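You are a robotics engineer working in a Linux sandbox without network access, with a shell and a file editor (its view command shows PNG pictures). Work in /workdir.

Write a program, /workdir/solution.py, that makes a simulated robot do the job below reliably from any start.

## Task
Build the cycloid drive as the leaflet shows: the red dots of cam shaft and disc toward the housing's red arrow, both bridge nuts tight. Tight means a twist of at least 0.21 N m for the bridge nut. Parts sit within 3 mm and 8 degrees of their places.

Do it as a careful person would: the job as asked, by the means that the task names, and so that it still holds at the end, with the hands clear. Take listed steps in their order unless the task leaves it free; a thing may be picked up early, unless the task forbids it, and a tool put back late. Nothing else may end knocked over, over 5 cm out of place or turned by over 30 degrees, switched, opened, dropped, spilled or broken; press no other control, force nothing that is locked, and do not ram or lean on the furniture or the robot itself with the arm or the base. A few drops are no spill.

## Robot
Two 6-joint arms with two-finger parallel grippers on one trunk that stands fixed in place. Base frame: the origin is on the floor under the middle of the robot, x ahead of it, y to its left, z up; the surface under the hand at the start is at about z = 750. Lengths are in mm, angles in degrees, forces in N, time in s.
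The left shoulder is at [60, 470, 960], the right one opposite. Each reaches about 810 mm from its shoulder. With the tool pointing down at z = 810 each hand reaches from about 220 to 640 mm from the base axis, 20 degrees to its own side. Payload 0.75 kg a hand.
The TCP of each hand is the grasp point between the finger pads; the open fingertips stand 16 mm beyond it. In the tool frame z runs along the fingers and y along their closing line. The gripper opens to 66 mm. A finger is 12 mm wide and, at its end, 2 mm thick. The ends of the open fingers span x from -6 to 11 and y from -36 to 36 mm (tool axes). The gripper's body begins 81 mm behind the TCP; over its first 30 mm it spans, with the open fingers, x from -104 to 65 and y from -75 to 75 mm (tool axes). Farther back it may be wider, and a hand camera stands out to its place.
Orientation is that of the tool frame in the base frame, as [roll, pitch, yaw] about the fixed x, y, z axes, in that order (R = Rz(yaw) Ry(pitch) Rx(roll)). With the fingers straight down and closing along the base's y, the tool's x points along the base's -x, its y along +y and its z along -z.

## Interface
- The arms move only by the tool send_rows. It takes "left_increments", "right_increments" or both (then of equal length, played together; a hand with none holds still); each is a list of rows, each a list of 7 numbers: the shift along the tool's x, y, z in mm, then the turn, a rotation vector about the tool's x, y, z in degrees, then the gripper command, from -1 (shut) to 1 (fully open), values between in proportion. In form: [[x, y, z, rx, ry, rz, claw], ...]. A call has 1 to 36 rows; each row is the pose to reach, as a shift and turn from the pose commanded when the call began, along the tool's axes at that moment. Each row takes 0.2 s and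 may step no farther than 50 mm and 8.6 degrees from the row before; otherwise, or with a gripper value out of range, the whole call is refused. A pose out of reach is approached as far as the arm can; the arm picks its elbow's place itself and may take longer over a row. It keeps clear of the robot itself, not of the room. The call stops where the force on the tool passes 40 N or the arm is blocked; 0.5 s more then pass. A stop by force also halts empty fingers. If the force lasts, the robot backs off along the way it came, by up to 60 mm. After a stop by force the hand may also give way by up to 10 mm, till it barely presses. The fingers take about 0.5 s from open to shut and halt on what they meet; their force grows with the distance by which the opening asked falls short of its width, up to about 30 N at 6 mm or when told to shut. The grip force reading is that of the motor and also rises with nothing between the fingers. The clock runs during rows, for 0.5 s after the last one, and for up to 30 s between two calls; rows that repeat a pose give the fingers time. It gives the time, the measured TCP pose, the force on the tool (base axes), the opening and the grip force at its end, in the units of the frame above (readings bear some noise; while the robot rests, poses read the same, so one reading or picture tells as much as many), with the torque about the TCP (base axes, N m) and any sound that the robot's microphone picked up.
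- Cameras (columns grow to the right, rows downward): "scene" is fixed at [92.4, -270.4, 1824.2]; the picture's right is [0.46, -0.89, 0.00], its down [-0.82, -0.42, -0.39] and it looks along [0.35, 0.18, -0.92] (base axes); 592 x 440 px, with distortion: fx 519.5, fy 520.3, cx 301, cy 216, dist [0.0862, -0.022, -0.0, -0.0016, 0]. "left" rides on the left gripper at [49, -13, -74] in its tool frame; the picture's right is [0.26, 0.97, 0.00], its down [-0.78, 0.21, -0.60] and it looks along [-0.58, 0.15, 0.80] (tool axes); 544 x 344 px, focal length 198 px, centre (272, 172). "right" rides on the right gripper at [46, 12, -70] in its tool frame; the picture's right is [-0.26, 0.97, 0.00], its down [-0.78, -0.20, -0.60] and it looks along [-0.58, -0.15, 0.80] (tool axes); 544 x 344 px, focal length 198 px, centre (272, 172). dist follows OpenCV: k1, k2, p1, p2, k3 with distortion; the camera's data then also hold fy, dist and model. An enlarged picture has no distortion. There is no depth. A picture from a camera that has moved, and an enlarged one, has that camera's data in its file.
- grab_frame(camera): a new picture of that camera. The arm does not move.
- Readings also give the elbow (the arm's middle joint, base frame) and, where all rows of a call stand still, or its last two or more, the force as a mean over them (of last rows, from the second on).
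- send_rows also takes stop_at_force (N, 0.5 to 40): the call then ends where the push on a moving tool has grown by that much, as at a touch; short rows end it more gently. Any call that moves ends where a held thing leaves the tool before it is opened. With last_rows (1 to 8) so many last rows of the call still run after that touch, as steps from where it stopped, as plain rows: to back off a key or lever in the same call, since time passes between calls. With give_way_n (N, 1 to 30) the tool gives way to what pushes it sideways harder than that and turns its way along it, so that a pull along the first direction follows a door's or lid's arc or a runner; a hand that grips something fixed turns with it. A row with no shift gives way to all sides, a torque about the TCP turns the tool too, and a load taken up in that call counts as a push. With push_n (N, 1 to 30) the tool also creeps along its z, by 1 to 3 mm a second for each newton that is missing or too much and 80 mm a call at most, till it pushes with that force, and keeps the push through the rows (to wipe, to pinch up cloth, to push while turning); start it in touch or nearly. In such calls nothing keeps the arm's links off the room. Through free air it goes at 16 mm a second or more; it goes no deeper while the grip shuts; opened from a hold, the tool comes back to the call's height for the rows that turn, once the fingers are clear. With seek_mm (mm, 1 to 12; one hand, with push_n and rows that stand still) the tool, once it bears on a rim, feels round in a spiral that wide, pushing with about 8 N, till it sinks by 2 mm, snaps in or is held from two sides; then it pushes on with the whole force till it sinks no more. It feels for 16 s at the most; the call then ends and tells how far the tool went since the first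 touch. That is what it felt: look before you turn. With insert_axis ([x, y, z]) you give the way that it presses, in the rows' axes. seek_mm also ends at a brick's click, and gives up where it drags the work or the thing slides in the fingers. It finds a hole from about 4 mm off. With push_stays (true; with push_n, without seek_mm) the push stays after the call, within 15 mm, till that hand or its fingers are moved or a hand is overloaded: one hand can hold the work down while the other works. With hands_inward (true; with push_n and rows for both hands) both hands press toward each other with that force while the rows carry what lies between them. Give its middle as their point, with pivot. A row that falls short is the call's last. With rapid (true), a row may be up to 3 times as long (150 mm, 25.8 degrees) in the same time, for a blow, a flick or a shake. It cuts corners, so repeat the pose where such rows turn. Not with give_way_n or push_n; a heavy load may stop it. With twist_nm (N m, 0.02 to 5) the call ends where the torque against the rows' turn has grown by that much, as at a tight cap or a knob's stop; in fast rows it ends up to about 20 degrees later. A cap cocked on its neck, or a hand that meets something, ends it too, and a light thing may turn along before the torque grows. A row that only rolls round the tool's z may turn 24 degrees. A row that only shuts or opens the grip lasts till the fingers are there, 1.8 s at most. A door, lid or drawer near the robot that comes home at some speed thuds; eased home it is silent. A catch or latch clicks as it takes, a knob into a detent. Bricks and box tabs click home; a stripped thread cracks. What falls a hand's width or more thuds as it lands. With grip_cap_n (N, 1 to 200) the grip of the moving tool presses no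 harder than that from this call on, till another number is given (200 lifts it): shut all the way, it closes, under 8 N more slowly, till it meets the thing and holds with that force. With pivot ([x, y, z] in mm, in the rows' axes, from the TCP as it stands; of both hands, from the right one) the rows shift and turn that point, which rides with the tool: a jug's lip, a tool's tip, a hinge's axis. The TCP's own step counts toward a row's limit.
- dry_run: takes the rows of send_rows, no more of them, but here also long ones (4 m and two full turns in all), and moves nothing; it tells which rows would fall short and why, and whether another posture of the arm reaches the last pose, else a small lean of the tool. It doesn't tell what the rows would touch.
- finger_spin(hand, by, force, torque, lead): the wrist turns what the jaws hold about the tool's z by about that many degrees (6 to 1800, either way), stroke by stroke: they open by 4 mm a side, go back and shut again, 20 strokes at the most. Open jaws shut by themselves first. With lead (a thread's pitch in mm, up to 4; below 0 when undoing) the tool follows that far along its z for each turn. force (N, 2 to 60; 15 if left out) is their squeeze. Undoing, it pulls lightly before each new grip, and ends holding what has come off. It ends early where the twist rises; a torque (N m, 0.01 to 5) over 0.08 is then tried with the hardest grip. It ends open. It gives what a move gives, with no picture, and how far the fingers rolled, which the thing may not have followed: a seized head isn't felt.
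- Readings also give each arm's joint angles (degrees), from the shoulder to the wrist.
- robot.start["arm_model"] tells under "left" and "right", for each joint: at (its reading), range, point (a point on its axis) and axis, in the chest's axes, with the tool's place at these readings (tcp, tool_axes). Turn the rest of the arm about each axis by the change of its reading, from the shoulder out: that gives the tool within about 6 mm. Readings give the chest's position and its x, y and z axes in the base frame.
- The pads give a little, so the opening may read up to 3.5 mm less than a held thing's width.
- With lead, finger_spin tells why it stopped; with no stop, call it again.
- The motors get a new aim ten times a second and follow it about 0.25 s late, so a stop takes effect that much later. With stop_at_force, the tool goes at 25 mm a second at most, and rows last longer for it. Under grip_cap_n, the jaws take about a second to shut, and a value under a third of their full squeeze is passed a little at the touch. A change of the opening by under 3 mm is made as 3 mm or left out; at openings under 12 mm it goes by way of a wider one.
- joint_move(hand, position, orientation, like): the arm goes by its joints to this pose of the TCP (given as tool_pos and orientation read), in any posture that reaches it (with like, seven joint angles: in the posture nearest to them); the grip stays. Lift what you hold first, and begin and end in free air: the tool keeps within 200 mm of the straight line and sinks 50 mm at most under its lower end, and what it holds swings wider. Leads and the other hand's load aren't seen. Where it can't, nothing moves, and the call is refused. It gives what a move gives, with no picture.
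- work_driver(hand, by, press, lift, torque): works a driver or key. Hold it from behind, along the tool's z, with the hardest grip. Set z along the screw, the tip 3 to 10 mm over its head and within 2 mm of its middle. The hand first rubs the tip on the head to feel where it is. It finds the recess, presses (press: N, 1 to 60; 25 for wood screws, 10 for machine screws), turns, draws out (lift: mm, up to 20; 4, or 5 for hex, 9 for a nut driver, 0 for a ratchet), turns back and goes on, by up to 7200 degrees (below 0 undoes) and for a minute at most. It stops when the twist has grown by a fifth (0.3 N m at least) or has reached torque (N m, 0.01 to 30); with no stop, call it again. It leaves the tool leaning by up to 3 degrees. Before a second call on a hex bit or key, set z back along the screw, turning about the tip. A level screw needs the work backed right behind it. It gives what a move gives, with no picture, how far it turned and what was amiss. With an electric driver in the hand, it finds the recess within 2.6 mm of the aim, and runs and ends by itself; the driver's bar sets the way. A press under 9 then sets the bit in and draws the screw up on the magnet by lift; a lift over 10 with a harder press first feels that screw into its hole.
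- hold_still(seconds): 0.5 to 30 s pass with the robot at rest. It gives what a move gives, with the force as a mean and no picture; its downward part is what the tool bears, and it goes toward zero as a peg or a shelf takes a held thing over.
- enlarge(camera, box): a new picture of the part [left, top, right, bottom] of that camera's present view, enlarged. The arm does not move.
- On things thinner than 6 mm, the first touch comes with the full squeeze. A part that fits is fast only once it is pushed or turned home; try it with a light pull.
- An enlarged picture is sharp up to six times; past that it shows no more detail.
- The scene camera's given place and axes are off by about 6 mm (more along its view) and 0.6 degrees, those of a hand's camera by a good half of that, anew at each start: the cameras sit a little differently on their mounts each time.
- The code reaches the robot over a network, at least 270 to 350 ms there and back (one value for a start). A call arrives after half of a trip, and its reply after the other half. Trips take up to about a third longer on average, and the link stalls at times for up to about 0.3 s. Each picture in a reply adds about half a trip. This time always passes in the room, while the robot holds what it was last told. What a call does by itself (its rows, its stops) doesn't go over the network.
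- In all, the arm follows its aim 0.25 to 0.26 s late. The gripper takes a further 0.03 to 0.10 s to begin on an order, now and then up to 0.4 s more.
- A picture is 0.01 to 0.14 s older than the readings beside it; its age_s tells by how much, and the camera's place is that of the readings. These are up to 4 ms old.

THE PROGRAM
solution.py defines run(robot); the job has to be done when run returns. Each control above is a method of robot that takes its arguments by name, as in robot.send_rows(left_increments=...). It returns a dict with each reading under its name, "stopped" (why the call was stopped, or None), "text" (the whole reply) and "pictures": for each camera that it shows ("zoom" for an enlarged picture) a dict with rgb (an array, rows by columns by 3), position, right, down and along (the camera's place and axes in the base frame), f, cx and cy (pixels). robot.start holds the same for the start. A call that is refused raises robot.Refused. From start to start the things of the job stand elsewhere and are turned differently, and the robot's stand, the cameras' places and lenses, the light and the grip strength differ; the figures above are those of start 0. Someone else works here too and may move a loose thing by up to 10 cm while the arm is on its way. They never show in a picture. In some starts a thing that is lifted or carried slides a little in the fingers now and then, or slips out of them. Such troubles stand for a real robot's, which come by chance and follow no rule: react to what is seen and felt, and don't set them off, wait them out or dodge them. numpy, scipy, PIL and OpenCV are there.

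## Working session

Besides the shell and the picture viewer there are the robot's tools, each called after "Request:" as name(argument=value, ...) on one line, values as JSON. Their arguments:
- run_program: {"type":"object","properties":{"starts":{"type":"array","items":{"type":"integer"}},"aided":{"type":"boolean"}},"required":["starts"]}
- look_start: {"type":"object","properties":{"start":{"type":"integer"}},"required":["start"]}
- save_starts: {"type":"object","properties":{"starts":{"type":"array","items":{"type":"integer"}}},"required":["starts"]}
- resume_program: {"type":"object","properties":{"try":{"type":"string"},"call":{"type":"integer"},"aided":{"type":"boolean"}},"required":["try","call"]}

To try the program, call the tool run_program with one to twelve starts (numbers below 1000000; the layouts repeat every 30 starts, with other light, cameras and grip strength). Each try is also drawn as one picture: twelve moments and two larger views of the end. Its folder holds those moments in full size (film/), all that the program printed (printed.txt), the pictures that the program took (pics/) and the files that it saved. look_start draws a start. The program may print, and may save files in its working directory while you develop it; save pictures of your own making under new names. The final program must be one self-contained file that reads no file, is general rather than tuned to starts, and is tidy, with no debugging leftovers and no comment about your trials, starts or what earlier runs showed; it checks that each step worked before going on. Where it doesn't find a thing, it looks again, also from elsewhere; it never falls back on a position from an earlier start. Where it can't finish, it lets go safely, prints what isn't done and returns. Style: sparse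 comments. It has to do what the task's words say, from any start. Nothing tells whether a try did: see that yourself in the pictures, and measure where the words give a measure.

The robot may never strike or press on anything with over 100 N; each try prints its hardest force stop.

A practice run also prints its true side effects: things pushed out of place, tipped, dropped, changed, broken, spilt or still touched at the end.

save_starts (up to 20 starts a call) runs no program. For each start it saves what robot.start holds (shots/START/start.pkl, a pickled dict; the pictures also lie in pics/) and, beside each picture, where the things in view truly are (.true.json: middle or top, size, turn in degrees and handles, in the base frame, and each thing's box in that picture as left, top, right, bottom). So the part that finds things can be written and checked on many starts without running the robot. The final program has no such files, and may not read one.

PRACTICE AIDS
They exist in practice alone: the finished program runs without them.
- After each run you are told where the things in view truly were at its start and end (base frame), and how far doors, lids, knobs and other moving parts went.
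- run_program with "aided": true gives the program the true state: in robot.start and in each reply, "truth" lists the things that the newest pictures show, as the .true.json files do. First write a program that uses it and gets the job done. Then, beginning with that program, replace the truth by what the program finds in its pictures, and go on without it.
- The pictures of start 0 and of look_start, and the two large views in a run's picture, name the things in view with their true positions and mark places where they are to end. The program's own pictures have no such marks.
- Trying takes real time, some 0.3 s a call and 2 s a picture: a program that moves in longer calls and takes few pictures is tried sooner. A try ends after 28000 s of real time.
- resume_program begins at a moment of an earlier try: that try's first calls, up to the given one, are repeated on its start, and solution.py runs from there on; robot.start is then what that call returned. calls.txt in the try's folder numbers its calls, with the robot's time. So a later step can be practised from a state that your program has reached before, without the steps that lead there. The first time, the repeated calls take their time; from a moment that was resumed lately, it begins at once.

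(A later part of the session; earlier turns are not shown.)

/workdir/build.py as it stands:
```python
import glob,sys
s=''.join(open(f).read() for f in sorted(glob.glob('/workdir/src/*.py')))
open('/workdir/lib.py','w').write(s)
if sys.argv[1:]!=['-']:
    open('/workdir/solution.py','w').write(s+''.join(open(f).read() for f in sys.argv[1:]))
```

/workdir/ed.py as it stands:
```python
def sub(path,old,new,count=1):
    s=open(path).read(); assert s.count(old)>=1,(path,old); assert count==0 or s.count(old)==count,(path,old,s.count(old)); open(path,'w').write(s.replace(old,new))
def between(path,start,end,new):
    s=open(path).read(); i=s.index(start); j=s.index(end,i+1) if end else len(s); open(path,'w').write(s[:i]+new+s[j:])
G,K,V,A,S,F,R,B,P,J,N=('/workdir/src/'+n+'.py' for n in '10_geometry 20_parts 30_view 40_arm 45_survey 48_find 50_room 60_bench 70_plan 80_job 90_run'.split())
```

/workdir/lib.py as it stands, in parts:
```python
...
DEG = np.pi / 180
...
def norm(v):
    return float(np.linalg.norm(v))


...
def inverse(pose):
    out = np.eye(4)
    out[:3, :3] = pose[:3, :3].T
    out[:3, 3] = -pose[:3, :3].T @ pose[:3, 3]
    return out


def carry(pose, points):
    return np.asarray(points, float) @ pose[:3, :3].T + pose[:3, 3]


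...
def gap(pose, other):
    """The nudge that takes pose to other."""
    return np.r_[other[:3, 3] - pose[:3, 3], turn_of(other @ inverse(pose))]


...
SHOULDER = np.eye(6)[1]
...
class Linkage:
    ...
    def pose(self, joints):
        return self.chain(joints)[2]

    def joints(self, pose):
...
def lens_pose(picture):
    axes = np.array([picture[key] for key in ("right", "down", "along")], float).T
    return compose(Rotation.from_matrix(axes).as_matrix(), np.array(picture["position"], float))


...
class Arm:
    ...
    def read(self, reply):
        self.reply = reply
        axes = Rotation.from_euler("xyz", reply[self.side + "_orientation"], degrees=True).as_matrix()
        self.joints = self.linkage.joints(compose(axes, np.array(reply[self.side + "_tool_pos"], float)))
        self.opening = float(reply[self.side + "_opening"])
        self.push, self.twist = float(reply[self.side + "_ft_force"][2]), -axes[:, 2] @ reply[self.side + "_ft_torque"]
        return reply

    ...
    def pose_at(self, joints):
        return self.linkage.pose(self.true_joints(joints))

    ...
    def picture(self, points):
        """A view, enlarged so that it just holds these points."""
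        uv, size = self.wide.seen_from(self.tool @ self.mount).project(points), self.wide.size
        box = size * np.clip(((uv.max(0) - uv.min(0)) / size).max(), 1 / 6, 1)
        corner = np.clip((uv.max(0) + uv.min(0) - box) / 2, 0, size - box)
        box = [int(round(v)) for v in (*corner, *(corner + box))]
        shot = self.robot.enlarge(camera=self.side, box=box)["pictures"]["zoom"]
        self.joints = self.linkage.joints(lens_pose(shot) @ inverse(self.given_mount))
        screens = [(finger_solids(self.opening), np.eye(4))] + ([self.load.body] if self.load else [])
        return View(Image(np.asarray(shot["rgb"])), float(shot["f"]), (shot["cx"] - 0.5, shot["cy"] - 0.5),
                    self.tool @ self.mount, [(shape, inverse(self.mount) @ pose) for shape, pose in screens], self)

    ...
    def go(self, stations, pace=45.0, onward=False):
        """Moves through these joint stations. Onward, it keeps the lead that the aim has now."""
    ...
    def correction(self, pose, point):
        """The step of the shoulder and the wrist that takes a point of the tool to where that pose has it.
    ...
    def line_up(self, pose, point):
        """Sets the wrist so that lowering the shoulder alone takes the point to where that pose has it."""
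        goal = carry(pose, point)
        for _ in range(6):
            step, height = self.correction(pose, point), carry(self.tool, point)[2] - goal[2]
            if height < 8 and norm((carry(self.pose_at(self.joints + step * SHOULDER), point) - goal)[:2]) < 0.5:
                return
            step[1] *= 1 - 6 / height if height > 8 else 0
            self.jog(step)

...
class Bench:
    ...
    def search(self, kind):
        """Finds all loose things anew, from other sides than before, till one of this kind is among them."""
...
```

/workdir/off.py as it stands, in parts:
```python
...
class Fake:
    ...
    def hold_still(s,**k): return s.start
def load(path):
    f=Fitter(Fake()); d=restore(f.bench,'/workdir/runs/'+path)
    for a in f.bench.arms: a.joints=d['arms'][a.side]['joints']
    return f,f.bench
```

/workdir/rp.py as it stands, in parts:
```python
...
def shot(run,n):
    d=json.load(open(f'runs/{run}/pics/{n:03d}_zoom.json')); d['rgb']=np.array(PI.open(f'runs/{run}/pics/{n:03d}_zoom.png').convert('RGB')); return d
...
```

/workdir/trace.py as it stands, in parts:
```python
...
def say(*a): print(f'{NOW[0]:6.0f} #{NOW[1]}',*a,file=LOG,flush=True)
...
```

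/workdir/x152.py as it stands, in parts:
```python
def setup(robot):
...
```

```bash
cd /workdir; cut -c1-260 runs/056_start152/trace.txt | head -150
```

```text
  1723 #2   best_stop right 0.1 seat [ 354. -224.  812.] 0
  1726 #4   held bridge nut k0 sc 0.79 sh 0.95 d [0.65 0.11 0.76 0.14 0.07 0.  ]
  1726 #4   inspect True [ 1.84  0.13 16.06] [-0.  0. -1.]
  1726 #5   see sight_housing housing k1 sc 0.86 sh 0.18 d [ 0.81  0.58 -0.17  0.03 -0.02  0.06]
  1730 #7       jog line_up [ 0.    1.01  0.    0.09 -0.98 -0.34] got [ 0.03  0.95  0.01  0.01 -1.1  -0.49] [ 356.51 -221.87  827.3 ] F[1. 1. 2.] op29.4
  1730 #7   line_up [2.01 1.61 6.36] bend 99
  1730 #8   held bridge nut k2 sc 0.85 sh 0.95 d [-0.04  0.06  0.16 -0.16  0.04  0.  ]
  1730 #8   inspect True [ 1.8   0.17 16.22] [-0. -0. -1.]
  1730 #9   see peek housing k3 sc 0.83 sh 0.18 d [-0.17 -0.01  0.08  0.14 -0.03 -0.06]
  1730 #9   see peek bridge plate k4 sc 0.77 sh 0.56 d [ 0.47  0.27 -0.12 -0.09  1.04  0.52]
  1730 #9 PEEK before sink nut [ 357.97 -221.3   826.62] stud [ 354.25 -223.59  821.08] by bridge [ 355.56 -223.66  821.8 ] nut-stud [3.72 2.29 5.55] in hand [-0.04  0.06  0.16 -0.16  0.04  0.  ] j [  39.61   28.2    98.61    0.59   55.13 -143.88] F[1. 1. 2.] 
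  1734 #10       jog sink [0.   1.61 0.   0.   0.   0.  ] got [0.04 0.59 0.01 0.03 0.32 0.15] [ 355.71 -222.81  822.58] F[-5. -3. 14.] op29.4
  1734 #11   held bridge nut k5 sc 0.84 sh 0.95 d [-0.32  0.07  0.06 -0.08 -1.16 -0.01]
  1734 #11   inspect True [ 1.66  0.19 16.12] [ 0.02  0.   -1.  ]
  1734 #12   see peek housing k6 sc 0.83 sh 0.17 d [ 0.11  0.13  0.04  0.07 -0.06 -0.05]
  1734 #12   see peek bridge plate k7 sc 0.76 sh 0.54 d [ 0.44  0.2  -0.2  -0.12  0.99  0.55]
  1734 #12 PEEK after sink nut [ 356.99 -222.21  821.85] stud [ 354.51 -223.37  821.07] by bridge [ 355.81 -223.53  821.7 ] nut-stud [2.48 1.16 0.78] in hand [-0.32  0.07  0.06 -0.08 -1.16 -0.01] j [  39.64   29.12   98.28    0.47   55.43 -143.68] F[-5. -3. 14
  1734 #13   held bridge nut k8 sc 0.84 sh 0.95 d [-0.38  0.07  0.02 -0.07 -1.37 -0.01]
  1734 #13   inspect True [ 1.63  0.19 16.08] [ 0.02  0.   -1.  ]
  1734 #14   see peek housing k9 sc 0.83 sh 0.17 d [ 0.09  0.14  0.07  0.08 -0.07 -0.04]
  1734 #14   see peek bridge plate k10 sc 0.76 sh 0.54 d [ 0.39  0.23 -0.32 -0.26  1.22  0.74]
  1734 #14 PEEK before sink nut [ 357.03 -222.14  821.79] stud [ 354.49 -223.38  821.1 ] by bridge [ 355.99 -223.59  821.91] nut-stud [2.54 1.25 0.69] in hand [-0.38  0.07  0.02 -0.07 -1.37 -0.01] j [  39.64   29.14   98.24    0.46   55.44 -143.68] F[-5. -3. 1
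  1739 #15       jog sink [0.   0.37 0.   0.   0.   0.  ] got [ 0.05 -0.13  0.14 -0.03  0.14  0.18] [ 356.4  -222.67  822.07] F[-3. -3. 15.] op29.4
  1739 #16   held bridge nut k11 sc 0.83 sh 0.96 d [-0.93  0.    0.28 -0.1  -2.83 -0.02]
  1739 #16   inspect True [ 1.26  0.12 16.35] [ 0.05  0.   -1.  ]
  1739 #17   see peek housing k12 sc 0.83 sh 0.17 d [-0.01  0.04  0.27  0.08 -0.04 -0.02]
  1739 #17   see peek bridge plate k13 sc 0.75 sh 0.54 d [ 0.45  0.2  -0.2  -0.16  1.16  0.63]
  1739 #17 PEEK after sink nut [ 356.96 -222.19  821.41] stud [ 354.44 -223.5   821.32] by bridge [ 355.88 -223.69  822.1 ] nut-stud [2.52 1.31 0.1 ] in hand [-0.93  0.    0.28 -0.1  -2.83 -0.02] j [  39.67   29.27   98.06    0.33   55.61 -143.46] F[-3. -3. 15
  1746 #18   wiggle F[-4. -3. 15.] op29.4
  1746 #19   held bridge nut k14 sc 0.77 sh 1.00 d [ -4.02  -0.24   0.12   0.46 -14.7    0.35]
  1746 #19   inspect False [-0.4  -0.05 16.4 ] [ 0.25  0.01 -0.97]
  1746 #20   see peek housing k15 sc 0.81 sh 0.18 d [ 0.02  0.06  0.07  0.07 -0.07 -0.05]
  1746 #20   see peek bridge plate k16 sc 0.77 sh 0.54 d [ 0.4   0.19 -0.28 -0.3   1.19  0.76]
  1746 #20 PEEK after wiggle nut [ 354.96 -222.79  819.68] stud [ 354.41 -223.44  821.1 ] by bridge [ 355.92 -223.69  821.96] nut-stud [ 0.55  0.65 -1.42] in hand [ -4.02  -0.24   0.12   0.46 -14.7    0.35] j [  39.48   29.75   97.75    0.39   55.77 -143.67] F
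  1746 #20   enter False 9.050000000000004 [ 4.44  0.91  7.87  1.05 -0.07]
  1749 #21   start_thread False 42 [ 4.06  1.01 15.39  1.27 -0.05] F[-0.  0. -5.] op29.4
  1751 #23   held bridge nut k17 sc 0.72 sh 1.00 d [ -5.24  -0.28   0.45   0.39 -18.38   0.36]
  1751 #23   inspect False [-1.19 -0.1  16.86] [ 0.31  0.01 -0.95]
  1751 #23   insert False F[ 7.  6. -2.] op29.4
  1751 #23   best_stop right 4.6 spot [ 310. -360.  758.] 0
  1759 #25   held bridge nut k18 sc 0.72 sh 1.00 d [ 0.17  0.04 -0.12 -0.07 -0.06 -0.09]
  1759 #25   inspect True [-1.01 -0.06 16.74] [ 0.32  0.01 -0.95]
  1763 #27       jog steer [ 0.    1.26  0.    0.08 -1.16 -0.01] got [-0.02  1.36 -0.03  0.21 -1.03 -0.12] [ 309.33 -359.99  761.71] F[-2. -1.  2.] op29.4
  1765 #28       jog steer [ 0.    0.6   0.   -0.11 -0.72  0.07] got [-0.01  0.52 -0.02 -0.01 -0.4   0.  ] [ 309.21 -360.08  758.79] F[-2. -2.  2.] op29.4
  1766 #29       jog steer [ 0.    0.61  0.   -0.1  -0.77  0.07] got [-0.03  0.28 -0.09 -0.02 -0.19 -0.02] [ 309.72 -360.07  757.39] F[-6. -3. 16.] op29.4
  1766 #29   descend [ 0.28  0.07 -2.39] F[-6. -3. 16.] op29.4
  1770 #31   set_down [ 310. -360.  758.] 0 0
  1770 #31 STATE f31
  1780 #35   study bridge nut k19 n2 sc 0.88 [ 307.   -361.43  766.54] lean 1.0 d [-2.68 -1.27  1.04  0.76 -0.65 -0.2 ]
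  1780 #35   any_grip 0.3 right width 30.5 at [-2.  0.  8.] hand tilt 0
  1786 #38   see grip bridge nut k21 sc 0.87 sh 1.00 d [ 0.43  0.2   1.09  0.23 -0.7   0.  ]
  1792 #41   descend [-0.19 -0.19  0.49] F[-0.  0.  3.] op47.0
  1794 #42   grip right bridge nut [ 307. -361.  766.] lean 0 tilt 0 [-0.67  0.3  -0.51  0.04 -0.19 -0.54] F[-1.  0.  3.] op29.2
  1794 #42   best_stop right 0.1 seat [ 355. -223.  812.] 0
  1794 #42   best_stop right 0.1 seat [ 355. -223.  812.] 0
  1800 #44   held bridge nut k22 sc 0.84 sh 0.96 d [-0.95  0.13  0.08  0.04 -0.68  0.  ]
  1800 #44   inspect True [ 0.72  0.11 15.88] [ 0.02  0.   -1.  ]
  1800 #45   see sight_housing housing k23 sc 0.79 sh 0.22 d [-0.06 -0.59  0.2   0.11 -0.02  0.01]
  1804 #47       jog line_up [ 0.    0.98  0.   -0.29 -1.44  0.17] got [ 0.07  1.44 -0.24 -0.36 -0.78  0.18] [ 354.42 -223.88  825.21] F[-4. -4.  1.] op29.2
  1806 #48       jog line_up [ 0.    0.    0.   -0.08 -0.32  0.15] got [-0.03 -0.01  0.01 -0.2  -0.39 -0.  ] [ 356.06 -223.49  825.27] F[ 2.  1. -2.] op29.2
  1807 #49       jog line_up [0.   0.   0.   0.18 0.07 0.09] got [ 0.   -0.03 -0.01  0.17 -0.02  0.1 ] [ 355.84 -222.96  825.47] F[ 0. -1. -2.] op29.2
  1807 #49   line_up [1.4  1.21 4.23] bend 99
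  1809 #50       jog sink [0.  1.3 0.  0.  0.  0. ] got [-0.07  0.6  -0.09  0.07 -0.16 -0.11] [ 355.84 -223.23  821.82] F[-5. -4.  8.] op29.2
  1811 #51       jog sink [0.   0.37 0.   0.   0.   0.  ] got [-0.04  0.07 -0.06 -0.   -0.01 -0.04] [ 356.24 -223.23  821.62] F[-5. -4. 15.] op29.2
  1817 #52   wiggle F[ 0.  1. 13.] op29.2
  1817 #52   enter False 9.050000000000004 [ 4.35  1.78  9.26  0.15 -0.8 ]
  1818 #53   start_thread False 38 [ 4.38  0.72 15.4   0.41 -0.82] F[ 0. -1. -6.] op29.2
  1821 #55   held bridge nut k24 sc 0.82 sh 0.96 d [-0.93  0.01 -0.36 -0.12 -2.86 -0.02]
  1821 #55   inspect True [ 0.14  0.1  15.54] [ 0.06 -0.   -1.  ]
  1821 #56   see sight_housing housing k25 sc 0.80 sh 0.21 d [-0.17  0.05  0.2   0.05  0.06 -0.13]
  1825 #58       jog line_up [ 0.    0.95  0.   -0.19 -1.11  0.41] got [ 0.06  0.97  0.12 -0.34 -1.28  0.62] [ 356.47 -223.37  826.77] F[-2. -3.  1.] op29.2
  1825 #58   line_up [1.44 1.21 5.42] bend 100
  1828 #59       jog sink [0.   1.48 0.   0.   0.   0.  ] got [ 0.04  0.75  0.02 -0.09 -0.35  0.22] [ 356.07 -223.65  821.72] F[-3. -2.  8.] op29.2
  1829 #60       jog sink [0.   0.37 0.   0.   0.   0.  ] got [ 0.    0.03 -0.03 -0.   -0.    0.  ] [ 356.17 -223.55  821.62] F[-6. -5. 14.] op29.2
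  1835 #61   wiggle F[ 0. -0. 15.] op29.2
  1835 #61   enter False 9.050000000000004 [ 4.47  1.58  8.67  0.29 -1.15]
  1837 #62   start_thread False 38 [ 4.1   1.78 15.63  0.33 -1.27] F[ 0.  0. -6.] op29.2
  1839 #64   held bridge nut k26 sc 0.78 sh 0.97 d [-1.04 -0.05 -0.53  0.06 -3.95  0.03]
  1839 #64   inspect True [-0.42  0.06 15.05] [ 0.13 -0.   -0.99]
  1839 #65   see sight_housing housing k27 sc 0.88 sh 0.31 d [ 0.09  0.26  0.27 -0.01  0.07  0.09]
  1844 #67       jog line_up [ 0.    0.76  0.   -0.25 -1.14  0.25] got [-0.01  0.84  0.03 -0.48 -0.52  0.49] [ 354.81 -223.84  826.93] F[-4. -4.  1.] op29.2
  1845 #68       jog line_up [ 0.    0.    0.    0.25 -0.67 -0.25] got [ 0.03  0.02 -0.04  0.17 -0.91 -0.38] [ 356.73 -220.52  827.04] F[ 1.  1. -2.] op29.2
  1847 #69       jog line_up [0.   0.   0.   0.02 0.31 0.18] got [-0.   -0.01 -0.02  0.15  0.41  0.19] [ 355.55 -221.33  827.08] F[-2. -1. -3.] op29.2
  1847 #69   line_up [0.98 1.38 5.6 ] bend 102
  1849 #70       jog sink [0.  1.5 0.  0.  0.  0. ] got [ 0.    0.85 -0.02 -0.04 -0.21  0.02] [ 354.8  -222.06  821.5 ] F[-3. -3.  8.] op29.2
  1851 #71       jog sink [0.   0.37 0.   0.   0.   0.  ] got [ 0.01  0.08 -0.13 -0.03  0.14  0.02] [ 354.99 -222.    821.49] F[-7. -5. 13.] op29.2
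  1857 #72   wiggle F[-2. -2. 13.] op29.2
  1857 #72   enter False 9.050000000000004 [ 2.26  2.34  8.97  0.45 -0.48]
  1858 #73   start_thread False 38 [ 1.72  2.22 16.04  0.61 -0.4 ] F[ 0.  0. -6.] op29.2
  1860 #75   held bridge nut k28 sc 0.83 sh 0.97 d [-0.18  0.02 -0.29 -0.02 -1.47 -0.01]
  1860 #75   inspect True [-0.42  0.08 14.79] [ 0.16 -0.   -0.99]
  1860 #76   see sight_housing housing k29 sc 0.88 sh 0.30 d [-0.23  0.25  0.18  0.09  0.02 -0.01]
  1865 #78       jog line_up [ 0.    1.05  0.   -0.23 -1.26  0.34] got [-0.    1.15  0.06 -0.58 -1.15  0.64] [ 354.79 -223.86  826.57] F[-2. -2.  2.] op29.2
  1866 #79       jog line_up [ 0.    0.    0.    0.34 -0.2  -0.28] got [-0.02 -0.02  0.02  0.16 -0.08 -0.13] [ 354.67 -223.52  826.57] F[-3. -2. -1.] op29.2
  1868 #80       jog line_up [ 0.    0.    0.    0.23 -0.15 -0.21] got [ 0.04  0.06 -0.13  0.1  -0.24 -0.13] [ 355.4  -221.92  826.7 ] F[ 1.  1. -2.] op29.2
  1869 #81       jog line_up [ 0.    0.    0.    0.08  0.28 -0.03] got [-0.01 -0.03  0.03  0.17  0.35 -0.02] [ 354.12 -222.82  826.65] F[ 1.  1. -3.] op29.2
  1869 #81   line_up [0.91 1.11 5.39] bend 103
  1872 #82       jog sink [0.   1.48 0.   0.   0.   0.  ] got [ 0.1   1.13  0.04 -0.15 -0.31  0.45] [ 352.63 -223.69  819.04] F[-2. -1.  3.] op29.2
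  1873 #83       jog sink [0.   0.37 0.   0.   0.   0.  ] got [-0.01  0.04 -0.05  0.    0.   -0.01] [ 352.83 -223.59  818.94] F[-2. -2. 15.] op29.2
  1879 #84   wiggle F[-5. -4. 15.] op29.2
  1879 #84   enter True 9.050000000000004 [-0.22  0.17  6.3   1.14 -0.81]
  1890 #87   start_thread True 38 [-1.57 -0.76  4.72  0.44 89.48] F[  5.   4. -22.] op29.2
  1890 #87   insert True F[  5.   4. -22.] op29.2
  1894 #90   see sight_housing housing k30 sc 0.87 sh 0.23 d [-1.62 -0.98 -0.22  0.02 -0.03 -0.43]
  1894 #91   see locate bridge nut k31 sc 0.81 sh 1.00 d [-0.15 -0.19  0.76 -1.65  1.17  0.06]
  1894 #91   locate (array([ 0.  , -0.24,  0.76]), 2.0) bridge nut yaw -75.5 {'shaft': -1, 'disc': 0, 'flange': 0}
  1894 #91   confirm True
  1894 #91 STATE f91
  1910 #96   study bridge nut k32 n2 sc 0.87 [482.52 105.72 765.71] lean 1.2 d [ 0.19  0.93  0.21 -0.93 -0.77 -0.32]
  1910 #96   any_grip 5.1 left width 30.5 at [-2.  2.  8.] hand tilt 7
  1917 #99   see grip bridge nut k34 sc 0.87 sh 1.00 d [-0.33 -0.38 -0.14 -0.61 -0.64 -0.  ]
  1923 #102   descend [-0.32 -0.48 -1.2 ] F[-3.  2.  2.] op46.7
  1924 #103   grip left bridge nut [483. 106. 766.] lean 0 tilt 7 [-0.56 -0.24 -1.96 -0.31 -0.69 -0.26] F[ 0. -0.  4.] op30.0
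  1924 #103   best_stop left 4.8 spot [280. -10. 750.] 0
  1924 #103   best_stop left 4.8 spot [280. -10. 750.] 0
  1930 #105   held bridge nut k35 sc 0.75 sh 1.00 d [-0.26  0.27  0.19  0.26  0.49 -0.11]
  1930 #105   inspect True [ 1.19  0.3  17.44] [-0.12  0.   -0.99]
  1934 #107       jog steer [ 0.    1.14  0.   -1.14 -0.69  0.68] got [-0.02  1.12 -0.01 -0.76 -0.78  0.31] [281.12 -10.02 754.24] F[-2.  6.  2.] op30.0
  1936 #108       jog steer [ 0.    0.47  0.   -0.33 -0.32  0.32] got [ 0.13  0.4  -0.06 -0.82 -0.42  1.12] [280.17 -11.04 750.96] F[-2.  7.  3.] op30.0
  1937 #109       jog steer [ 0.    0.44  0.    0.1  -0.15 -0.46] got [-0.06  0.04 -0.04  0.22 -0.28 -0.59] [280.76 -12.12 750.88] F[-4.  8.  6.] op30.0
  1937 #109   descend [-0.76  2.12 -3.88] F[-4.  8.  6.] op30.0
  1942 #111   set_down [280. -10. 750.] 0 0
  1942 #111 STATE f111
  1956 #116   study bridge nut k36 n2 sc 0.88 [280.97 -11.15 758.48] lean 1.2 d [ 0.27  1.06  0.99  0.99 -0.7  -0.36]
  1956 #116   any_grip 0.6 right width 30.5 at [-0. -2.  8.] hand tilt 0
  1963 #119   see grip bridge nut k38 sc 0.87 sh 1.00 d [-0.19 -0.03  0.91  0.73 -0.26 -0.  ]
  1969 #122   descend [-1.68 -1.87 -2.89] F[1. 2. 3.] op47.0
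  1972 #124   grip right bridge nut [281. -11. 758.] lean 0 tilt 0 [ 0.25  0.72  1.7   0.48 -0.09 -0.28] F[0. 1. 4.] op29.2
  1972 #124   best_stop right 0.3 seat [ 436. -117.  812.] 0
  1972 #124   best_stop right 0.3 seat [ 436. -117.  812.] 0
  1978 #126   held bridge nut k39 sc 0.72 sh 0.98 d [-0.47  0.03 -0.16  0.24  0.55 -0.  ]
  1978 #126   inspect True [-0.24  0.05 13.45] [-0.  0. -1.]
  1978 #127   see sight_housing housing k40 sc 0.93 sh 0.27 d [-0.54 -0.21 -0.08 -0.06  0.08 -0.05]
  1983 #129       jog line_up [ 0.    0.6   0.    0.1  -0.99 -0.18] got [ 0.03  0.63 -0.07 -0.02 -0.55 -0.37] [ 436.23 -117.52  827.03] F[-4. -4.  1.] op29.2
  1984 #130       jog line_up [ 0.    0.    0.    0.05 -0.35  0.25] got [-0.01  0.01 -0.03  0.18 -0.6   0.24] [ 437.63 -115.42  827.09] F[ 2.  2. -1.] op29.2
  1986 #131       jog line_up [ 0.    0.    0.   -0.11  0.29 -0.01] got [ 0.01 -0.02  0.02  0.    0.    0.01] [ 437.53 -115.42  827.19] F[ 2.  2. -2.] op29.2
  1987 #132       jog line_up [ 0.    0.    0.   -0.13  0.26  0.  ] got [ 0.01  0.01 -0.07 -0.02  0.72  0.01] [ 435.79 -117.1   827.41] F[-4. -2. -2.] op29.2
  1989 #133       jog line_up [ 0.    0.    0.   -0.12 -0.39  0.  ] got [-0.02 -0.02 -0.05 -0.15  0.02 -0.07] [ 436.43 -117.42  827.83] F[-2. -2. -1.] op29.2
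  1990 #134       jog line_up [ 0.    0.    0.    0.07 -0.35  0.04] got [ 0.01  0.04 -0.09  0.08 -0.75  0.09] [ 438.59 -114.88  827.91] F[ 6.  5. -0.] op29.2
  1990 #134   line_up [2.65 2.67 6.96] bend 60
  1992 #135       jog sink [0.   1.26 0.   0.   0.   0.  ] got [-0.02  0.67  0.06  0.03 -0.2  -0.03] [ 437.75 -115.71  821.55] F[-2. -2.  6.] op29.2
  1994 #136       jog sink [0.   0.28 0.   0.   0.   0.  ] got [ 0.02 -0.04  0.06 -0.04 -0.12  0.03] [ 437.88 -115.59  821.57] F[-7. -6. 11.] op29.2
  2000 #137   wiggle F[ 5.  5. 11.] op29.2
  2000 #137   enter False 9.050000000000004 [ 4.27  4.03  8.97  0.49 -0.44]
  2002 #138   start_thread False 42 [ 4.53  4.17 17.09  0.71 -0.35] F[ 2.  2. -5.] op29.2
  2004 #140   held bridge nut k41 sc 0.67 sh 0.98 d [-0.36  0.   -0.33  0.04 -1.94 -0.02]
  2004 #140   inspect True [-0.37  0.06 13.13] [ 0.03  0.   -1.  ]
  2004 #141   see sight_housing housing k42 sc 0.93 sh 0.28 d [ 0.07 -0.07 -0.29 -0.04  0.14 -0.  ]
  2008 #143       jog line_up [ 0.    0.63  0.    0.01 -1.22  0.11] got [ 0.01  0.57  0.15  0.11 -1.21  0.17] [ 436.34 -116.78  826.54] F[-5. -4.  0.] op29.2
  2010 #144       jog line_up [ 0.    0.    0.   -0.13 -0.19 -0.04] got [ 0.    0.09 -0.17 -0.13 -0.42 -0.05] [ 438.37 -115.47  826.61] F[ 2.  2. -0.] op29.2
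```

```bash
cd /workdir; cat > x2.py <<'E'

def run(robot):
    try:
        f,b,a=setup(robot)
        S=pickle.load(open('/workdir/shots/152/start.pkl','rb'))
        say({k:v for k,v in S['pictures']['right'].items() if k!='rgb'}, S['right_tool_pos'],S['right_orientation'],S['right_joint angles'])
        for k in range(8):
            arm=b.arms[0] if k>5 else a
            j=arm.joints+np.array([0,-.5,0,0,0,20 if k else 0])*DEG
            arm.go([j]); r=arm.reply; tool=arm.linkage.pose(arm.joints)
            if k==0: say(list(r), list(r.get('pictures',{})), r['text'])
            z=robot.enlarge(camera=arm.side,box=[100,100,200,163]); shot=z['pictures']['zoom']
            if k==0: say(list(z),z['text'],{k:v for k,v in shot.items() if k!='rgb'})
            g=robot.grab_frame(camera=arm.side)['pictures'][arm.side]
            h=arm.read(robot.hold_still(seconds=1)); tool2=arm.linkage.pose(arm.joints)
            say(arm.side,'zoom',gap(arm.given_mount,inverse(tool)@lens_pose(shot))/U,'frame',gap(arm.given_mount,inverse(tool)@lens_pose(g))/U,'later',gap(tool,tool2)/U,r[arm.side+'_tool_pos'],h[arm.side+'_tool_pos'])
    except Exception: say(traceback.format_exc()); print('FAILED',traceback.format_exc()[-300:])
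E
python3 build.py trace.py x152.py x2.py; sed -n 150,200p runs/056_start152/trace.txt | cut -c1-200 | grep -v jog
```

```text
  2015 #148   line_up [1.66 1.32 6.46] bend 63
  2025 #151   wiggle F[ 2.  1. 10.] op29.2
  2025 #151   enter False 9.050000000000004 [ 3.51  2.72  8.99  0.32 -0.58]
  2027 #152   start_thread False 42 [ 3.63  3.04 16.4   0.45 -0.5 ] F[ 4.  4. -5.] op29.2
  2029 #154   held bridge nut k43 sc 0.66 sh 0.98 d [-0.34  0.   -0.32  0.02 -1.82 -0.02]
  2029 #154   inspect True [-0.48  0.06 12.81] [ 0.06  0.01 -1.  ]
  2029 #155   see sight_housing housing k44 sc 0.93 sh 0.29 d [ 0.14  0.2  -0.16 -0.04  0.11  0.  ]
  2037 #159   line_up [0.58 0.36 2.3 ] bend 65
  2046 #162   wiggle F[ 0. -1. 13.] op29.2
  2046 #162   enter False 9.050000000000004 [ 1.73  1.55  9.63  0.43 -0.74]
  2048 #163   start_thread False 42 [ 0.86  1.47 16.58  0.71 -0.66] F[ 1.  2. -5.] op29.2
  2050 #165   held bridge nut k45 sc 0.67 sh 0.98 d [-0.22  0.03 -0.17 -0.11 -1.25 -0.04]
  2050 #165   inspect True [-0.55  0.07 12.65] [ 0.09  0.   -1.  ]
  2050 #166   see sight_housing housing k46 sc 0.90 sh 0.27 d [-0.2  -0.17 -0.08 -0.04  0.07 -0.02]
  2054 #168   line_up [1.26 1.01 6.7 ] bend 66
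  2064 #171   wiggle F[ 1.  1. 10.] op29.2
  2064 #171   enter False 9.050000000000004 [ 4.38  3.55  8.57  0.41 -0.14]
  2066 #172   start_thread False 42 [ 3.62  3.08 14.42  0.25 -0.26] F[ 0. -0. -6.] op29.2
  2068 #174   held bridge nut k47 sc 0.70 sh 1.00 d [-1.57 -0.11 -0.34 -0.09 -8.16 -0.07]
  2068 #174   inspect False [-1.13 -0.05 12.47] [ 0.23  0.   -0.97]
  2068 #174   insert False F[ 9.  8. -2.] op29.2
  2068 #174   best_stop right 4.6 spot [ 340. -330.  758.] 0
  2076 #176   held bridge nut k48 sc 0.71 sh 1.00 d [-0.18  0.02 -0.06  0.01  0.34  0.01]
  2076 #176   inspect True [-1.35 -0.03 12.39] [ 0.22  0.   -0.98]
  2084 #180   descend [-1.21 -0.18 -2.91] F[-7. -3. 18.] op29.2
  2087 #182   set_down [ 340. -330.  758.] 0 0
  2087 #182 STATE f182
  2098 #186   study bridge nut k49 n2 sc 0.88 [ 340.33 -330.56  766.2 ] lean 1.2 d [-0.75 -0.65  0.7   0.74 -0.99 -0.08]
  2098 #186   any_grip 0.4 right width 30.5 at [-0. -2.  8.] hand tilt 0
  2103 #189   see grip bridge nut k51 sc 0.86 sh 1.00 d [ 0.11 -0.02  0.95  0.4  -0.68  0.  ]
  2109 #192   descend [-2.29 -1.29 -1.28] F[-0. -1.  3.] op47.0
  2112 #194   grip right bridge nut [ 340. -331.  766.] lean 0 tilt 0 [ 0.45 -0.22  0.7  -0.   -0.39  0.39] F[-2. -1.  1.] op29.2
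  2112 #194   best_stop right 0.2 seat [ 436. -118.  812.] 0
```

Request:
resume_program(try="054_start152", call=861, aided=true)

```text
start 152: the program ran to its end; ended at 1761 s after 34 calls; force stops 0; side effects: cd nut0 is still touched; picture: runs/057_start152/film.png
truly, at the start (base frame, mm): drive housing middle [388.0, -171.0, 786.0], turned 52.0 degrees; ring pin middle [339.0, 229.0, 771.0], turned -16.0 degrees; ring pin middle [269.0, 173.0, 756.0], turned -151.0 degrees; ring pin middle [323.0, 127.0, 771.0], turned -90.0 degrees; ring pin middle [390.0, 274.0, 763.0], turned 89.0 degrees; ring pin middle [452.0, 183.0, 771.0], turned -122.0 degrees; ring pin middle [402.0, 174.0, 771.0], turned 102.0 degrees; ring pin middle [283.0, 232.0, 771.0], turned -135.0 degrees; ring pin middle [488.0, 191.0, 771.0], turned -1.0 degrees; ring pin middle [386.0, 132.0, 771.0], turned 70.0 degrees; cam shaft middle [502.0, 301.0, 759.0], turned -3.0 degrees; bronze bush middle [526.0, 14.0, 764.0], turned -154.0 degrees; lobed disc middle [312.0, -361.0, 768.0], turned 60.0 degrees; output flange middle [362.0, -512.0, 779.0], turned 28.0 degrees; bridge plate middle [472.0, -423.0, 770.0], turned -89.0 degrees; bridge nut middle [459.0, 241.0, 765.0], turned 82.0 degrees
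truly, at the end (base frame, mm): drive housing middle [388.0, -171.0, 786.0], turned 52.0 degrees; ring pin middle [423.0, -199.0, 781.0], turned -68.0 degrees; ring pin middle [398.0, -216.0, 781.0], turned -114.0 degrees; ring pin middle [433.0, -169.0, 781.0], turned 49.0 degrees; ring pin middle [346.0, -157.0, 781.0], turned -172.0 degrees; ring pin middle [364.0, -133.0, 781.0], turned -53.0 degrees; lobed disc middle [390.0, -173.0, 786.0], turned 52.0 degrees; output flange middle [388.0, -171.0, 799.0], turned 52.0 degrees; bridge plate middle [389.0, -171.0, 807.0], turned -128.0 degrees; bridge nut middle [348.0, -226.0, 888.0], turned 71.0 degrees; bridge nut middle [476.0, 104.0, 765.0], turned 135.0 degrees; kitting board middle [403.0, -424.0, 757.0], turned -89.0 degrees; table scale tare button middle [494.0, 520.0, 769.0], slid to -0.0 (shut 0.0, open 2.0); leaflet middle [685.0, -113.0, 883.0], turned -89.0 degrees; table scale middle [580.0, 575.0, 759.0], turned -90.0 degrees; kitting board middle [400.0, 141.0, 758.0], turned -90.0 degrees
truly, parts that move: table scale tare button slides from 0 (shut) to 2 (open) mm: -0 at the start, -0 to -0 on the way, -0 at the end
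```

```bash
cd /workdir; ls -d runs/05[6-9]*; cat runs/057_start152/trace.txt | cut -c1-900
```

```text
runs/056_start152
runs/057_start152
  1723 #2 {'position': array([ 223.7,  -84. , 1150. ]), 'right': array([ 0.25,  0.97, -0.01]), 'down': array([ 0.78, -0.2 ,  0.59]), 'along': array([ 0.57, -0.16, -0.8 ]), 'f': 197.8, 'cx': 272.0, 'cy': 172.0, 'age_s': 0.107} [271.0, -98.1, 1075.4] [-179.3, -0.4, -179.9] [60.4, 14.7, 0.0, 67.6, 0.0, 98.6, 60.2]
  1725 #3 ['stopped', 'text', 'time_s', 'left_tool_pos', 'left_orientation', 'left_ft_force', 'left_ft_torque', 'left_opening', 'left_grasp_force', 'left_joint angles', 'left_elbow', 'right_tool_pos', 'right_orientation', 'right_ft_force', 'right_ft_torque', 'right_opening', 'right_grasp_force', 'right_joint angles', 'right_elbow', "right joints allow a turn about the tool's z of", 'chest position', 'chest axes', 'truth', 'pictures'] [] time_s: 1724.8
left_tool_pos: [313.6, 479.6, 986.8]
left_orientation: [179.7, -1.2, 179.2]
left_ft_force: [0.4, -0.3, 0.6]
left_ft_torque: [-0.02, -0.02, 0.0]
left_opening: 52.9
left_grasp_force: 0.0
left_joint angles: [-1.9, -17.1, 0.0, 122.1, -0.3, 76.3, -2.6]
left_elbow: [28.0, 468.9, 1264.1]
right_tool_pos: [346.1, -231.2, 889.6]
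right_orientation: [179.0, 2.4, 3.0]
right_ft_force: [2.7, 2.2, -4.8]
right_ft_torque: [-0.01, -0.16, 0.01]
right_opening: 29.4
right_grasp_force: 33.1
right_joint angles: [39.5, 12.3, 0.0, 108.0, 0.7, 62.2, -143.9]
right_elbow: [154.1, -391.9, 1240.0]
right joints allow a turn about the tool's z of: [320.0, -30.0]
chest position: [0.1, 0.0, 960.1]
chest axes: [[1.0, 0.0, 0.0], [0.0, 1.0, 0.0], [0.0, 0.0, 1.0]]
  1725 #3 ['stopped', 'text', '5.44 times; it has an f, cx and cy of its own', 'truth', 'pictures'] 5.44 times; it has an f, cx and cy of its own {'position': array([ 398.7, -240. ,  961.7]), 'right': array([-0.21, -0.98,  0.03]), 'down': array([-0.76,  0.18,  0.62]), 'along': array([-0.62,  0.11, -0.78]), 'f': 1076.3, 'cx': 935.7, 'cy': 392.3, 'age_s': 0.101}
  1725 #3 right zoom [ 1.21 -0.44  0.43 -0.03  0.13  0.02] frame [ 1.2  -0.44  0.23 -0.02  0.14  0.02] later [-0.1   0.    0.5   0.1   0.01 -0.  ] [346.1, -231.2, 889.6] [346.0, -231.2, 890.1]
  1730 #4 right zoom [ 1.36 -0.72  0.43  0.02  0.13  0.03] frame [ 1.45 -0.75  0.33  0.03  0.14  0.03] later [ 0.1  -0.    0.4   0.1  -0.03 -0.  ] [346.3, -230.9, 892.3] [346.4, -230.9, 892.7]
  1734 #5 right zoom [ 1.1  -1.12  0.46 -0.03  0.11 -0.01] frame [ 1.1  -1.12  0.36 -0.01  0.11 -0.01] later [ 0.2   0.1   0.5   0.08 -0.06 -0.  ] [346.8, -230.8, 894.6] [347.0, -230.7, 895.1]
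  1739 #6 right zoom [ 0.88 -1.23  0.35  0.02  0.12  0.03] frame [ 0.88 -1.22  0.15  0.03  0.12  0.03] later [ 0.1   0.1   0.5   0.05 -0.08 -0.  ] [347.4, -230.6, 897.5] [347.5, -230.5, 898.0]
  1744 #7 right zoom [ 0.77 -1.2   0.43 -0.    0.08  0.06] frame [ 0.77 -1.2   0.33  0.01  0.08  0.06] later [ 0.4   0.1   0.5   0.02 -0.1  -0.  ] [348.0, -230.2, 900.4] [348.4, -230.1, 900.9]
  1748 #8 right zoom [ 0.3  -0.88  0.19  0.02  0.08  0.02] frame [ 0.3  -0.88  0.09  0.03  0.07  0.02] later [ 0.2  -0.    0.6   0.09 -0.11 -0.  ] [348.6, -229.6, 903.6] [348.8, -229.6, 904.2]
  1753 #9 left zoom [ 0.01 -0.17  0.01 -0.02  0.02  0.04] frame [ 0.05 -0.08 -0.09 -0.02 -0.01  0.04] later [ 0.5  -0.1   0.7  -0.04 -0.09 -0.  ] [313.8, 479.5, 991.0] [314.3, 479.4, 991.7]
  1758 #10 left zoom [ 0.46  0.11 -0.17 -0.09 -0.02  0.05] frame [ 0.46  0.12 -0.27 -0.1  -0.04  0.05] later [ 0.2  -0.1   0.6   0.01 -0.14  0.  ] [315.3, 479.7, 995.6] [315.5, 479.6, 996.2]
```

```bash
cd /workdir; cat > e10.py <<'E'
exec(open('ed.py').read())
sub(A,"""        \"\"\"A view, enlarged so that it just holds these points.\"\"\"
""","""        \"\"\"A view, enlarged so that it just holds these points, and placed by the same readings that steer the arm.\"\"\"
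        self.read(self.robot.hold_still(seconds=0.5))
""")
sub(A,"""        self.joints = self.linkage.joints(lens_pose(shot) @ inverse(self.given_mount))
""","")
sub(A,"""        for _ in range(6):
            step, height = self.correction(pose, point), carry(self.tool, point)[2] - goal[2]
            if height < 8 and norm((carry(self.pose_at(self.joints + step * SHOULDER), point) - goal)[:2]) < 0.5:
                return
""","""        for tolerance in np.maximum(0.5, 0.15 * np.arange(9)):
            step, height = self.correction(pose, point), carry(self.tool, point)[2] - goal[2]
            if height < 8 and norm((carry(self.pose_at(self.joints + step * SHOULDER), point) - goal)[:2]) < tolerance:
                return
""")
E
python3 e10.py; python3 build.py -
cat > w1.py <<'E'
import re,glob,numpy as np
np.set_printoptions(precision=2,suppress=True,linewidth=200)
num=lambda s:np.array([float(x) for x in re.findall(r'-?\d+\.?\d*',s)])
rows=[]
for f in sorted(glob.glob('runs/050_*/trace.txt')+glob.glob('runs/049_*/trace.txt')+glob.glob('runs/056_*/trace.txt')):
    side=kind=None; pos=tgt=None; wig=False
    for l in open(f):
        m=re.search(r'best_stop (left|right)',l)
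        if m: side=m[1]
        m=re.search(r'held (.*) k\d',l)
        if m: kind=m[1]
        if ' jog ' in l: pos=num(re.findall(r'\[[^\]]*\]',l)[2])
        elif ' line_up [' in l and pos is not None: tgt=pos-num(re.findall(r'\[[^\]]*\]',l)[0]); wig=False; bend=int(l.split()[-1])
        elif ' wiggle ' in l: wig=True
        elif ' enter ' in l and tgt is not None:
            off=num(re.findall(r'\[[^\]]*\]',l)[0]); r=tgt[:2]-[60,470 if side=='left' else -470]; r/=np.linalg.norm(r); R=np.array([r,[-r[1],r[0]]])
            rows.append((kind,wig,'True' in l,R@(pos-tgt)[:2],R@off[:2],bend)); tgt=None
for k in sorted({r[0] for r in rows}):
    for w,ok in (0,1),(1,1),(1,0):
        s=[r for r in rows if r[:3]==(k,bool(w),bool(ok))]
        if s: a=np.array([r[3] for r in s]); b=np.array([r[4] for r in s]); print(k,'wiggle' if w else 'direct',ok,len(s),'before',a.mean(0),a.std(0),'after',b.mean(0),b.std(0),'drift',(b-a).mean(0),(b-a).std(0))
for r in rows:
    if r[1]: print(r)
E
python3 w1.py
```

```text
Traceback (most recent call last):
  File "/workdir/w1.py", line 16, in <module>
    off=num(re.findall(r'\[[^\]]*\]',l)[0]); r=tgt[:2]-[60,470 if side=='left' else -470]; r/=np.linalg.norm(r); R=np.array([r,[-r[1],r[0]]])
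            ~~~~~~~~~~~~~~~~~~~~~~~~~~~^^^
IndexError: list index out of range
```

```bash
cd /workdir; sed -i "s/elif ' enter ' in l and/elif ' enter ' in l and 'raised' not in l and/" w1.py; python3 w1.py
```

```text
bridge nut direct 1 15 before [-0.34  0.21] [0.29 0.58] after [-0.34  0.21] [0.29 0.58] drift [-0. -0.] [0. 0.]
bridge nut wiggle 1 12 before [ 1.16 -0.4 ] [2.08 0.74] after [ 1.21 -0.44] [2.51 0.83] drift [ 0.06 -0.04] [0.74 1.09]
bridge nut wiggle 0 16 before [ 1.66 -0.3 ] [0.75 0.47] after [ 4.05 -0.77] [1.13 0.9 ] drift [ 2.4  -0.47] [0.69 0.69]
bridge plate direct 1 17 before [-0.81  0.25] [0.45 0.57] after [-0.95  0.16] [1.11 0.52] drift [-0.14 -0.09] [1.1  0.72]
bridge plate wiggle 1 2 before [ 1.09 -0.2 ] [0.56 0.47] after [-1.11 -0.08] [0.24 0.08] drift [-2.19  0.11] [0.8  0.55]
bridge plate wiggle 0 8 before [ 1.08 -0.09] [0.62 0.64] after [ 2.4  -0.19] [1.61 0.78] drift [ 1.32 -0.1 ] [1.3  0.94]
bush direct 1 35 before [-0.71  0.04] [0.83 0.4 ] after [-0.71  0.04] [0.83 0.4 ] drift [ 0. -0.] [0.01 0.01]
bush wiggle 1 1 before [1.58 0.18] [0. 0.] after [0.96 0.21] [0. 0.] drift [-0.61  0.03] [0. 0.]
cam shaft direct 1 13 before [-0.59 -0.14] [0.38 0.45] after [-0.59 -0.14] [0.38 0.45] drift [0. 0.] [0. 0.]
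cam shaft wiggle 1 6 before [-0.32  0.21] [0.68 0.72] after [-1.08 -0.99] [1.98 0.73] drift [-0.75 -1.2 ] [1.69 0.71]
cam shaft wiggle 0 2 before [ 1.57 -0.5 ] [0.56 0.62] after [ 2.71 -0.72] [0.48 0.93] drift [ 1.14 -0.22] [0.08 0.31]
lobed disc direct 1 15 before [-1.03 -0.04] [0.81 0.35] after [-1.03 -0.04] [0.81 0.35] drift [0. 0.] [0.   0.01]
lobed disc wiggle 1 4 before [ 1.38 -0.44] [0.45 0.35] after [-0.83  0.43] [0.79 1.61] drift [-2.22  0.88] [0.53 1.33]
lobed disc wiggle 0 2 before [ 1.46 -0.4 ] [0.26 0.04] after [ 2.33 -0.52] [0.16 0.72] drift [ 0.87 -0.13] [0.1  0.76]
output flange direct 1 22 before [-0.89  0.12] [0.87 0.33] after [-0.89  0.12] [0.87 0.33] drift [-0. -0.] [0.01 0.01]
output flange wiggle 0 1 before [ 1.53 -1.4 ] [0. 0.] after [ 3.18 -0.95] [0. 0.] drift [1.65 0.45] [0. 0.]
ring pin direct 1 149 before [-0.22  0.06] [0.48 0.43] after [-0.23  0.06] [0.48 0.43] drift [-0. -0.] [0.01 0.01]
ring pin wiggle 1 19 before [ 0.75 -0.09] [0.6  0.49] after [ 0.49 -0.62] [1.48 1.48] drift [-0.26 -0.53] [1.46 1.21]
ring pin wiggle 0 7 before [3.21 0.45] [1.26 0.25] after [4.89 0.36] [1.63 0.88] drift [ 1.68 -0.1 ] [1.11 0.73]
('ring pin', True, False, array([4.15, 0.75]), array([5.67, 0.57]), 32)
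('bush', True, True, array([1.58, 0.18]), array([0.96, 0.21]), 58)
('ring pin', True, True, array([ 1.06, -0.19]), array([ 1.03, -4.57]), 35)
('ring pin', True, True, array([ 0.38, -0.53]), array([ 2.47, -2.41]), 56)
('ring pin', True, True, array([ 0.54, -0.21]), array([ 2.57, -2.36]), 54)
('ring pin', True, True, array([ 0.56, -0.08]), array([ 3.08, -1.17]), 54)
('cam shaft', True, True, array([-0.71, -0.56]), array([-2.87, -1.21]), 41)
('ring pin', True, True, array([0.54, 0.61]), array([-1.26,  0.3 ]), 45)
('cam shaft', True, True, array([-0.99,  0.74]), array([-2.67, -0.39]), 112)
('bridge plate', True, True, array([ 0.52, -0.67]), array([-0.87, -0.01]), 54)
('ring pin', True, True, array([1.37, 0.46]), array([1.31, 0.81]), 50)
('ring pin', True, False, array([5.69, 0.31]), array([ 7.27, -0.46]), 46)
('cam shaft', True, False, array([2.13, 0.12]), array([3.19, 0.21]), 72)
('bridge plate', True, False, array([0.62, 0.17]), array([ 1.21, -0.65]), 73)
('bridge plate', True, False, array([ 1.7 , -0.65]), array([ 3.96, -0.83]), 73)
('bridge plate', True, False, array([ 1.87, -0.27]), array([ 4.78, -1.08]), 73)
('bridge plate', True, False, array([0.79, 0.05]), array([4.12, 0.95]), 73)
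('bridge plate', True, False, array([0.21, 0.64]), array([1.55, 0.4 ]), 74)
('ring pin', True, False, array([3.05, 0.37]), array([5.89, 1.17]), 34)
('ring pin', True, False, array([1.74, 0.43]), array([4.86, 0.66]), 43)
('lobed disc', True, True, array([ 0.71, -0.84]), array([-1.31, -0.45]), 43)
('ring pin', True, True, array([ 0.37, -0.16]), array([-0.98, -0.03]), 44)
('ring pin', True, True, array([ 2.13, -0.08]), array([-1.25,  0.12]), 36)
('cam shaft', True, False, array([ 1.01, -1.12]), array([ 2.23, -1.65]), 52)
('cam shaft', True, True, array([-0.39,  0.8 ]), array([-0.37, -0.01]), 52)
('bridge nut', True, True, array([ 1.92, -1.9 ]), array([ 1.54, -0.39]), 110)
('cam shaft', True, True, array([0.13, 1.11]), array([ 2.83, -0.87]), 42)
('cam shaft', True, True, array([ 0.94, -0.8 ]), array([-0.85, -1.12]), 25)
('lobed disc', True, True, array([ 1.78, -0.3 ]), array([ 0.03, -0.37]), 78)
('bridge nut', True, True, array([ 2.44, -0.98]), array([ 1.96, -1.6 ]), 93)
('ring pin', True, True, array([0.7 , 0.21]), array([-0.18,  0.35]), 52)
('cam shaft', True, True, array([-0.91, -0.04]), array([-2.52, -2.34]), 45)
('output flange', True, False, array([ 1.53, -1.4 ]), array([ 3.18, -0.95]), 66)
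('bridge nut', True, True, array([ 0.6 , -0.59]), array([ 0.67, -0.67]), 70)
('ring pin', True, False, array([3.38, 0.24]), array([4.58, 0.38]), 55)
('ring pin', True, False, array([2.08, 0.89]), array([1.57, 1.47]), 46)
('bridge nut', True, False, array([ 0.64, -1.47]), array([ 2.35, -2.31]), 65)
('bridge nut', True, False, array([ 2.86, -0.66]), array([ 5.1 , -1.69]), 68)
('bridge nut', True, True, array([-0.57, -0.63]), array([-0.54, -0.73]), 65)
('ring pin', True, True, array([0.84, 0.15]), array([1.16, 0.17]), 44)
('bridge nut', True, True, array([-0.03, -0.16]), array([0.03, 0.07]), 28)
('ring pin', True, True, array([-0.31,  0.27]), array([0.01, 0.02]), 45)
('ring pin', True, True, array([ 1.82, -1.82]), array([ 3.34, -3.59]), 58)
('lobed disc', True, True, array([1.24, 0.05]), array([-1.87,  3.21]), 38)
('bridge plate', True, True, array([1.65, 0.28]), array([-1.34, -0.16]), 33)
('bridge nut', True, True, array([-0.83,  0.27]), array([-0.8 ,  0.29]), 37)
('bridge nut', True, False, array([ 1.64, -0.51]), array([2.6 , 0.74]), 28)
('ring pin', True, True, array([ 0.94, -0.01]), array([0.56, 0.07]), 66)
('bridge nut', True, True, array([6.75, 0.34]), array([ 8.94, -2.41]), 18)
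('ring pin', True, False, array([2.4 , 0.16]), array([ 4.41, -1.3 ]), 36)
('ring pin', True, True, array([ 0.57, -0.02]), array([-1.15, -0.59]), 35)
('bridge nut', True, True, array([ 2.77, -1.5 ]), array([1.65, 0.43]), 95)
('bridge nut', True, False, array([ 2.35, -0.25]), array([ 4.96, -1.22]), 73)
('bridge nut', True, True, array([ 1.81, -0.27]), array([ 1.66, -0.02]), 70)
('ring pin', True, True, array([-0.13, -0.23]), array([-1.31,  0.18]), 46)
('bridge nut', True, False, array([2.04, 0.46]), array([5.01, 0.34]), 90)
('bridge nut', True, False, array([0.9 , 0.11]), array([ 2.72, -0.37]), 93)
('bridge nut', True, True, array([-0.77,  0.46]), array([-0.56,  0.32]), 90)
('ring pin', True, True, array([1.02, 0.03]), array([-0.21,  0.11]), 31)
('bridge nut', True, False, array([ 0.22, -0.75]), array([ 3.29, -1.03]), 57)
('bridge nut', True, False, array([ 2.36, -0.71]), array([ 4.45, -1.03]), 60)
('ring pin', True, True, array([ 0.63, -0.02]), array([-0.33, -0.18]), 36)
('ring pin', True, True, array([-0.07, -0.34]), array([-0.49, -0.07]), 27)
('lobed disc', True, False, array([ 1.72, -0.44]), array([2.49, 0.2 ]), 69)
('ring pin', True, True, array([1.2 , 0.23]), array([0.86, 1.04]), 45)
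('lobed disc', True, False, array([ 1.2 , -0.35]), array([ 2.18, -1.24]), 63)
('lobed disc', True, True, array([ 1.8 , -0.69]), array([-0.18, -0.65]), 65)
('bridge plate', True, False, array([0.44, 1.  ]), array([-0.02, -0.4 ]), 60)
('bridge plate', True, False, array([ 1.83, -0.88]), array([ 2.5 , -0.86]), 61)
('bridge plate', True, False, array([ 1.15, -0.77]), array([1.12, 0.95]), 61)
('bridge nut', True, True, array([-0.15, -0.39]), array([ 0.05, -0.84]), 36)
('bridge nut', True, False, array([ 1.98, -0.6 ]), array([ 3.99, -2.15]), 99)
('bridge nut', True, False, array([ 1.98, -0.43]), array([ 4.48, -1.42]), 99)
('bridge nut', True, False, array([1.54, 0.06]), array([ 4.45, -1.64]), 100)
('bridge nut', True, False, array([0.78, 0.27]), array([3.24, 0.34]), 102)
('bridge nut', True, True, array([-0.07,  0.5 ]), array([-0.06,  0.27]), 103)
('bridge nut', True, False, array([2.76, 0.1 ]), array([5.87, 0.02]), 60)
('bridge nut', True, False, array([ 1.43, -0.29]), array([ 4.42, -0.41]), 63)
('bridge nut', True, False, array([0.97, 0.09]), array([ 2.32, -0.05]), 65)
('bridge nut', True, False, array([ 2.07, -0.25]), array([ 5.62, -0.41]), 66)
```

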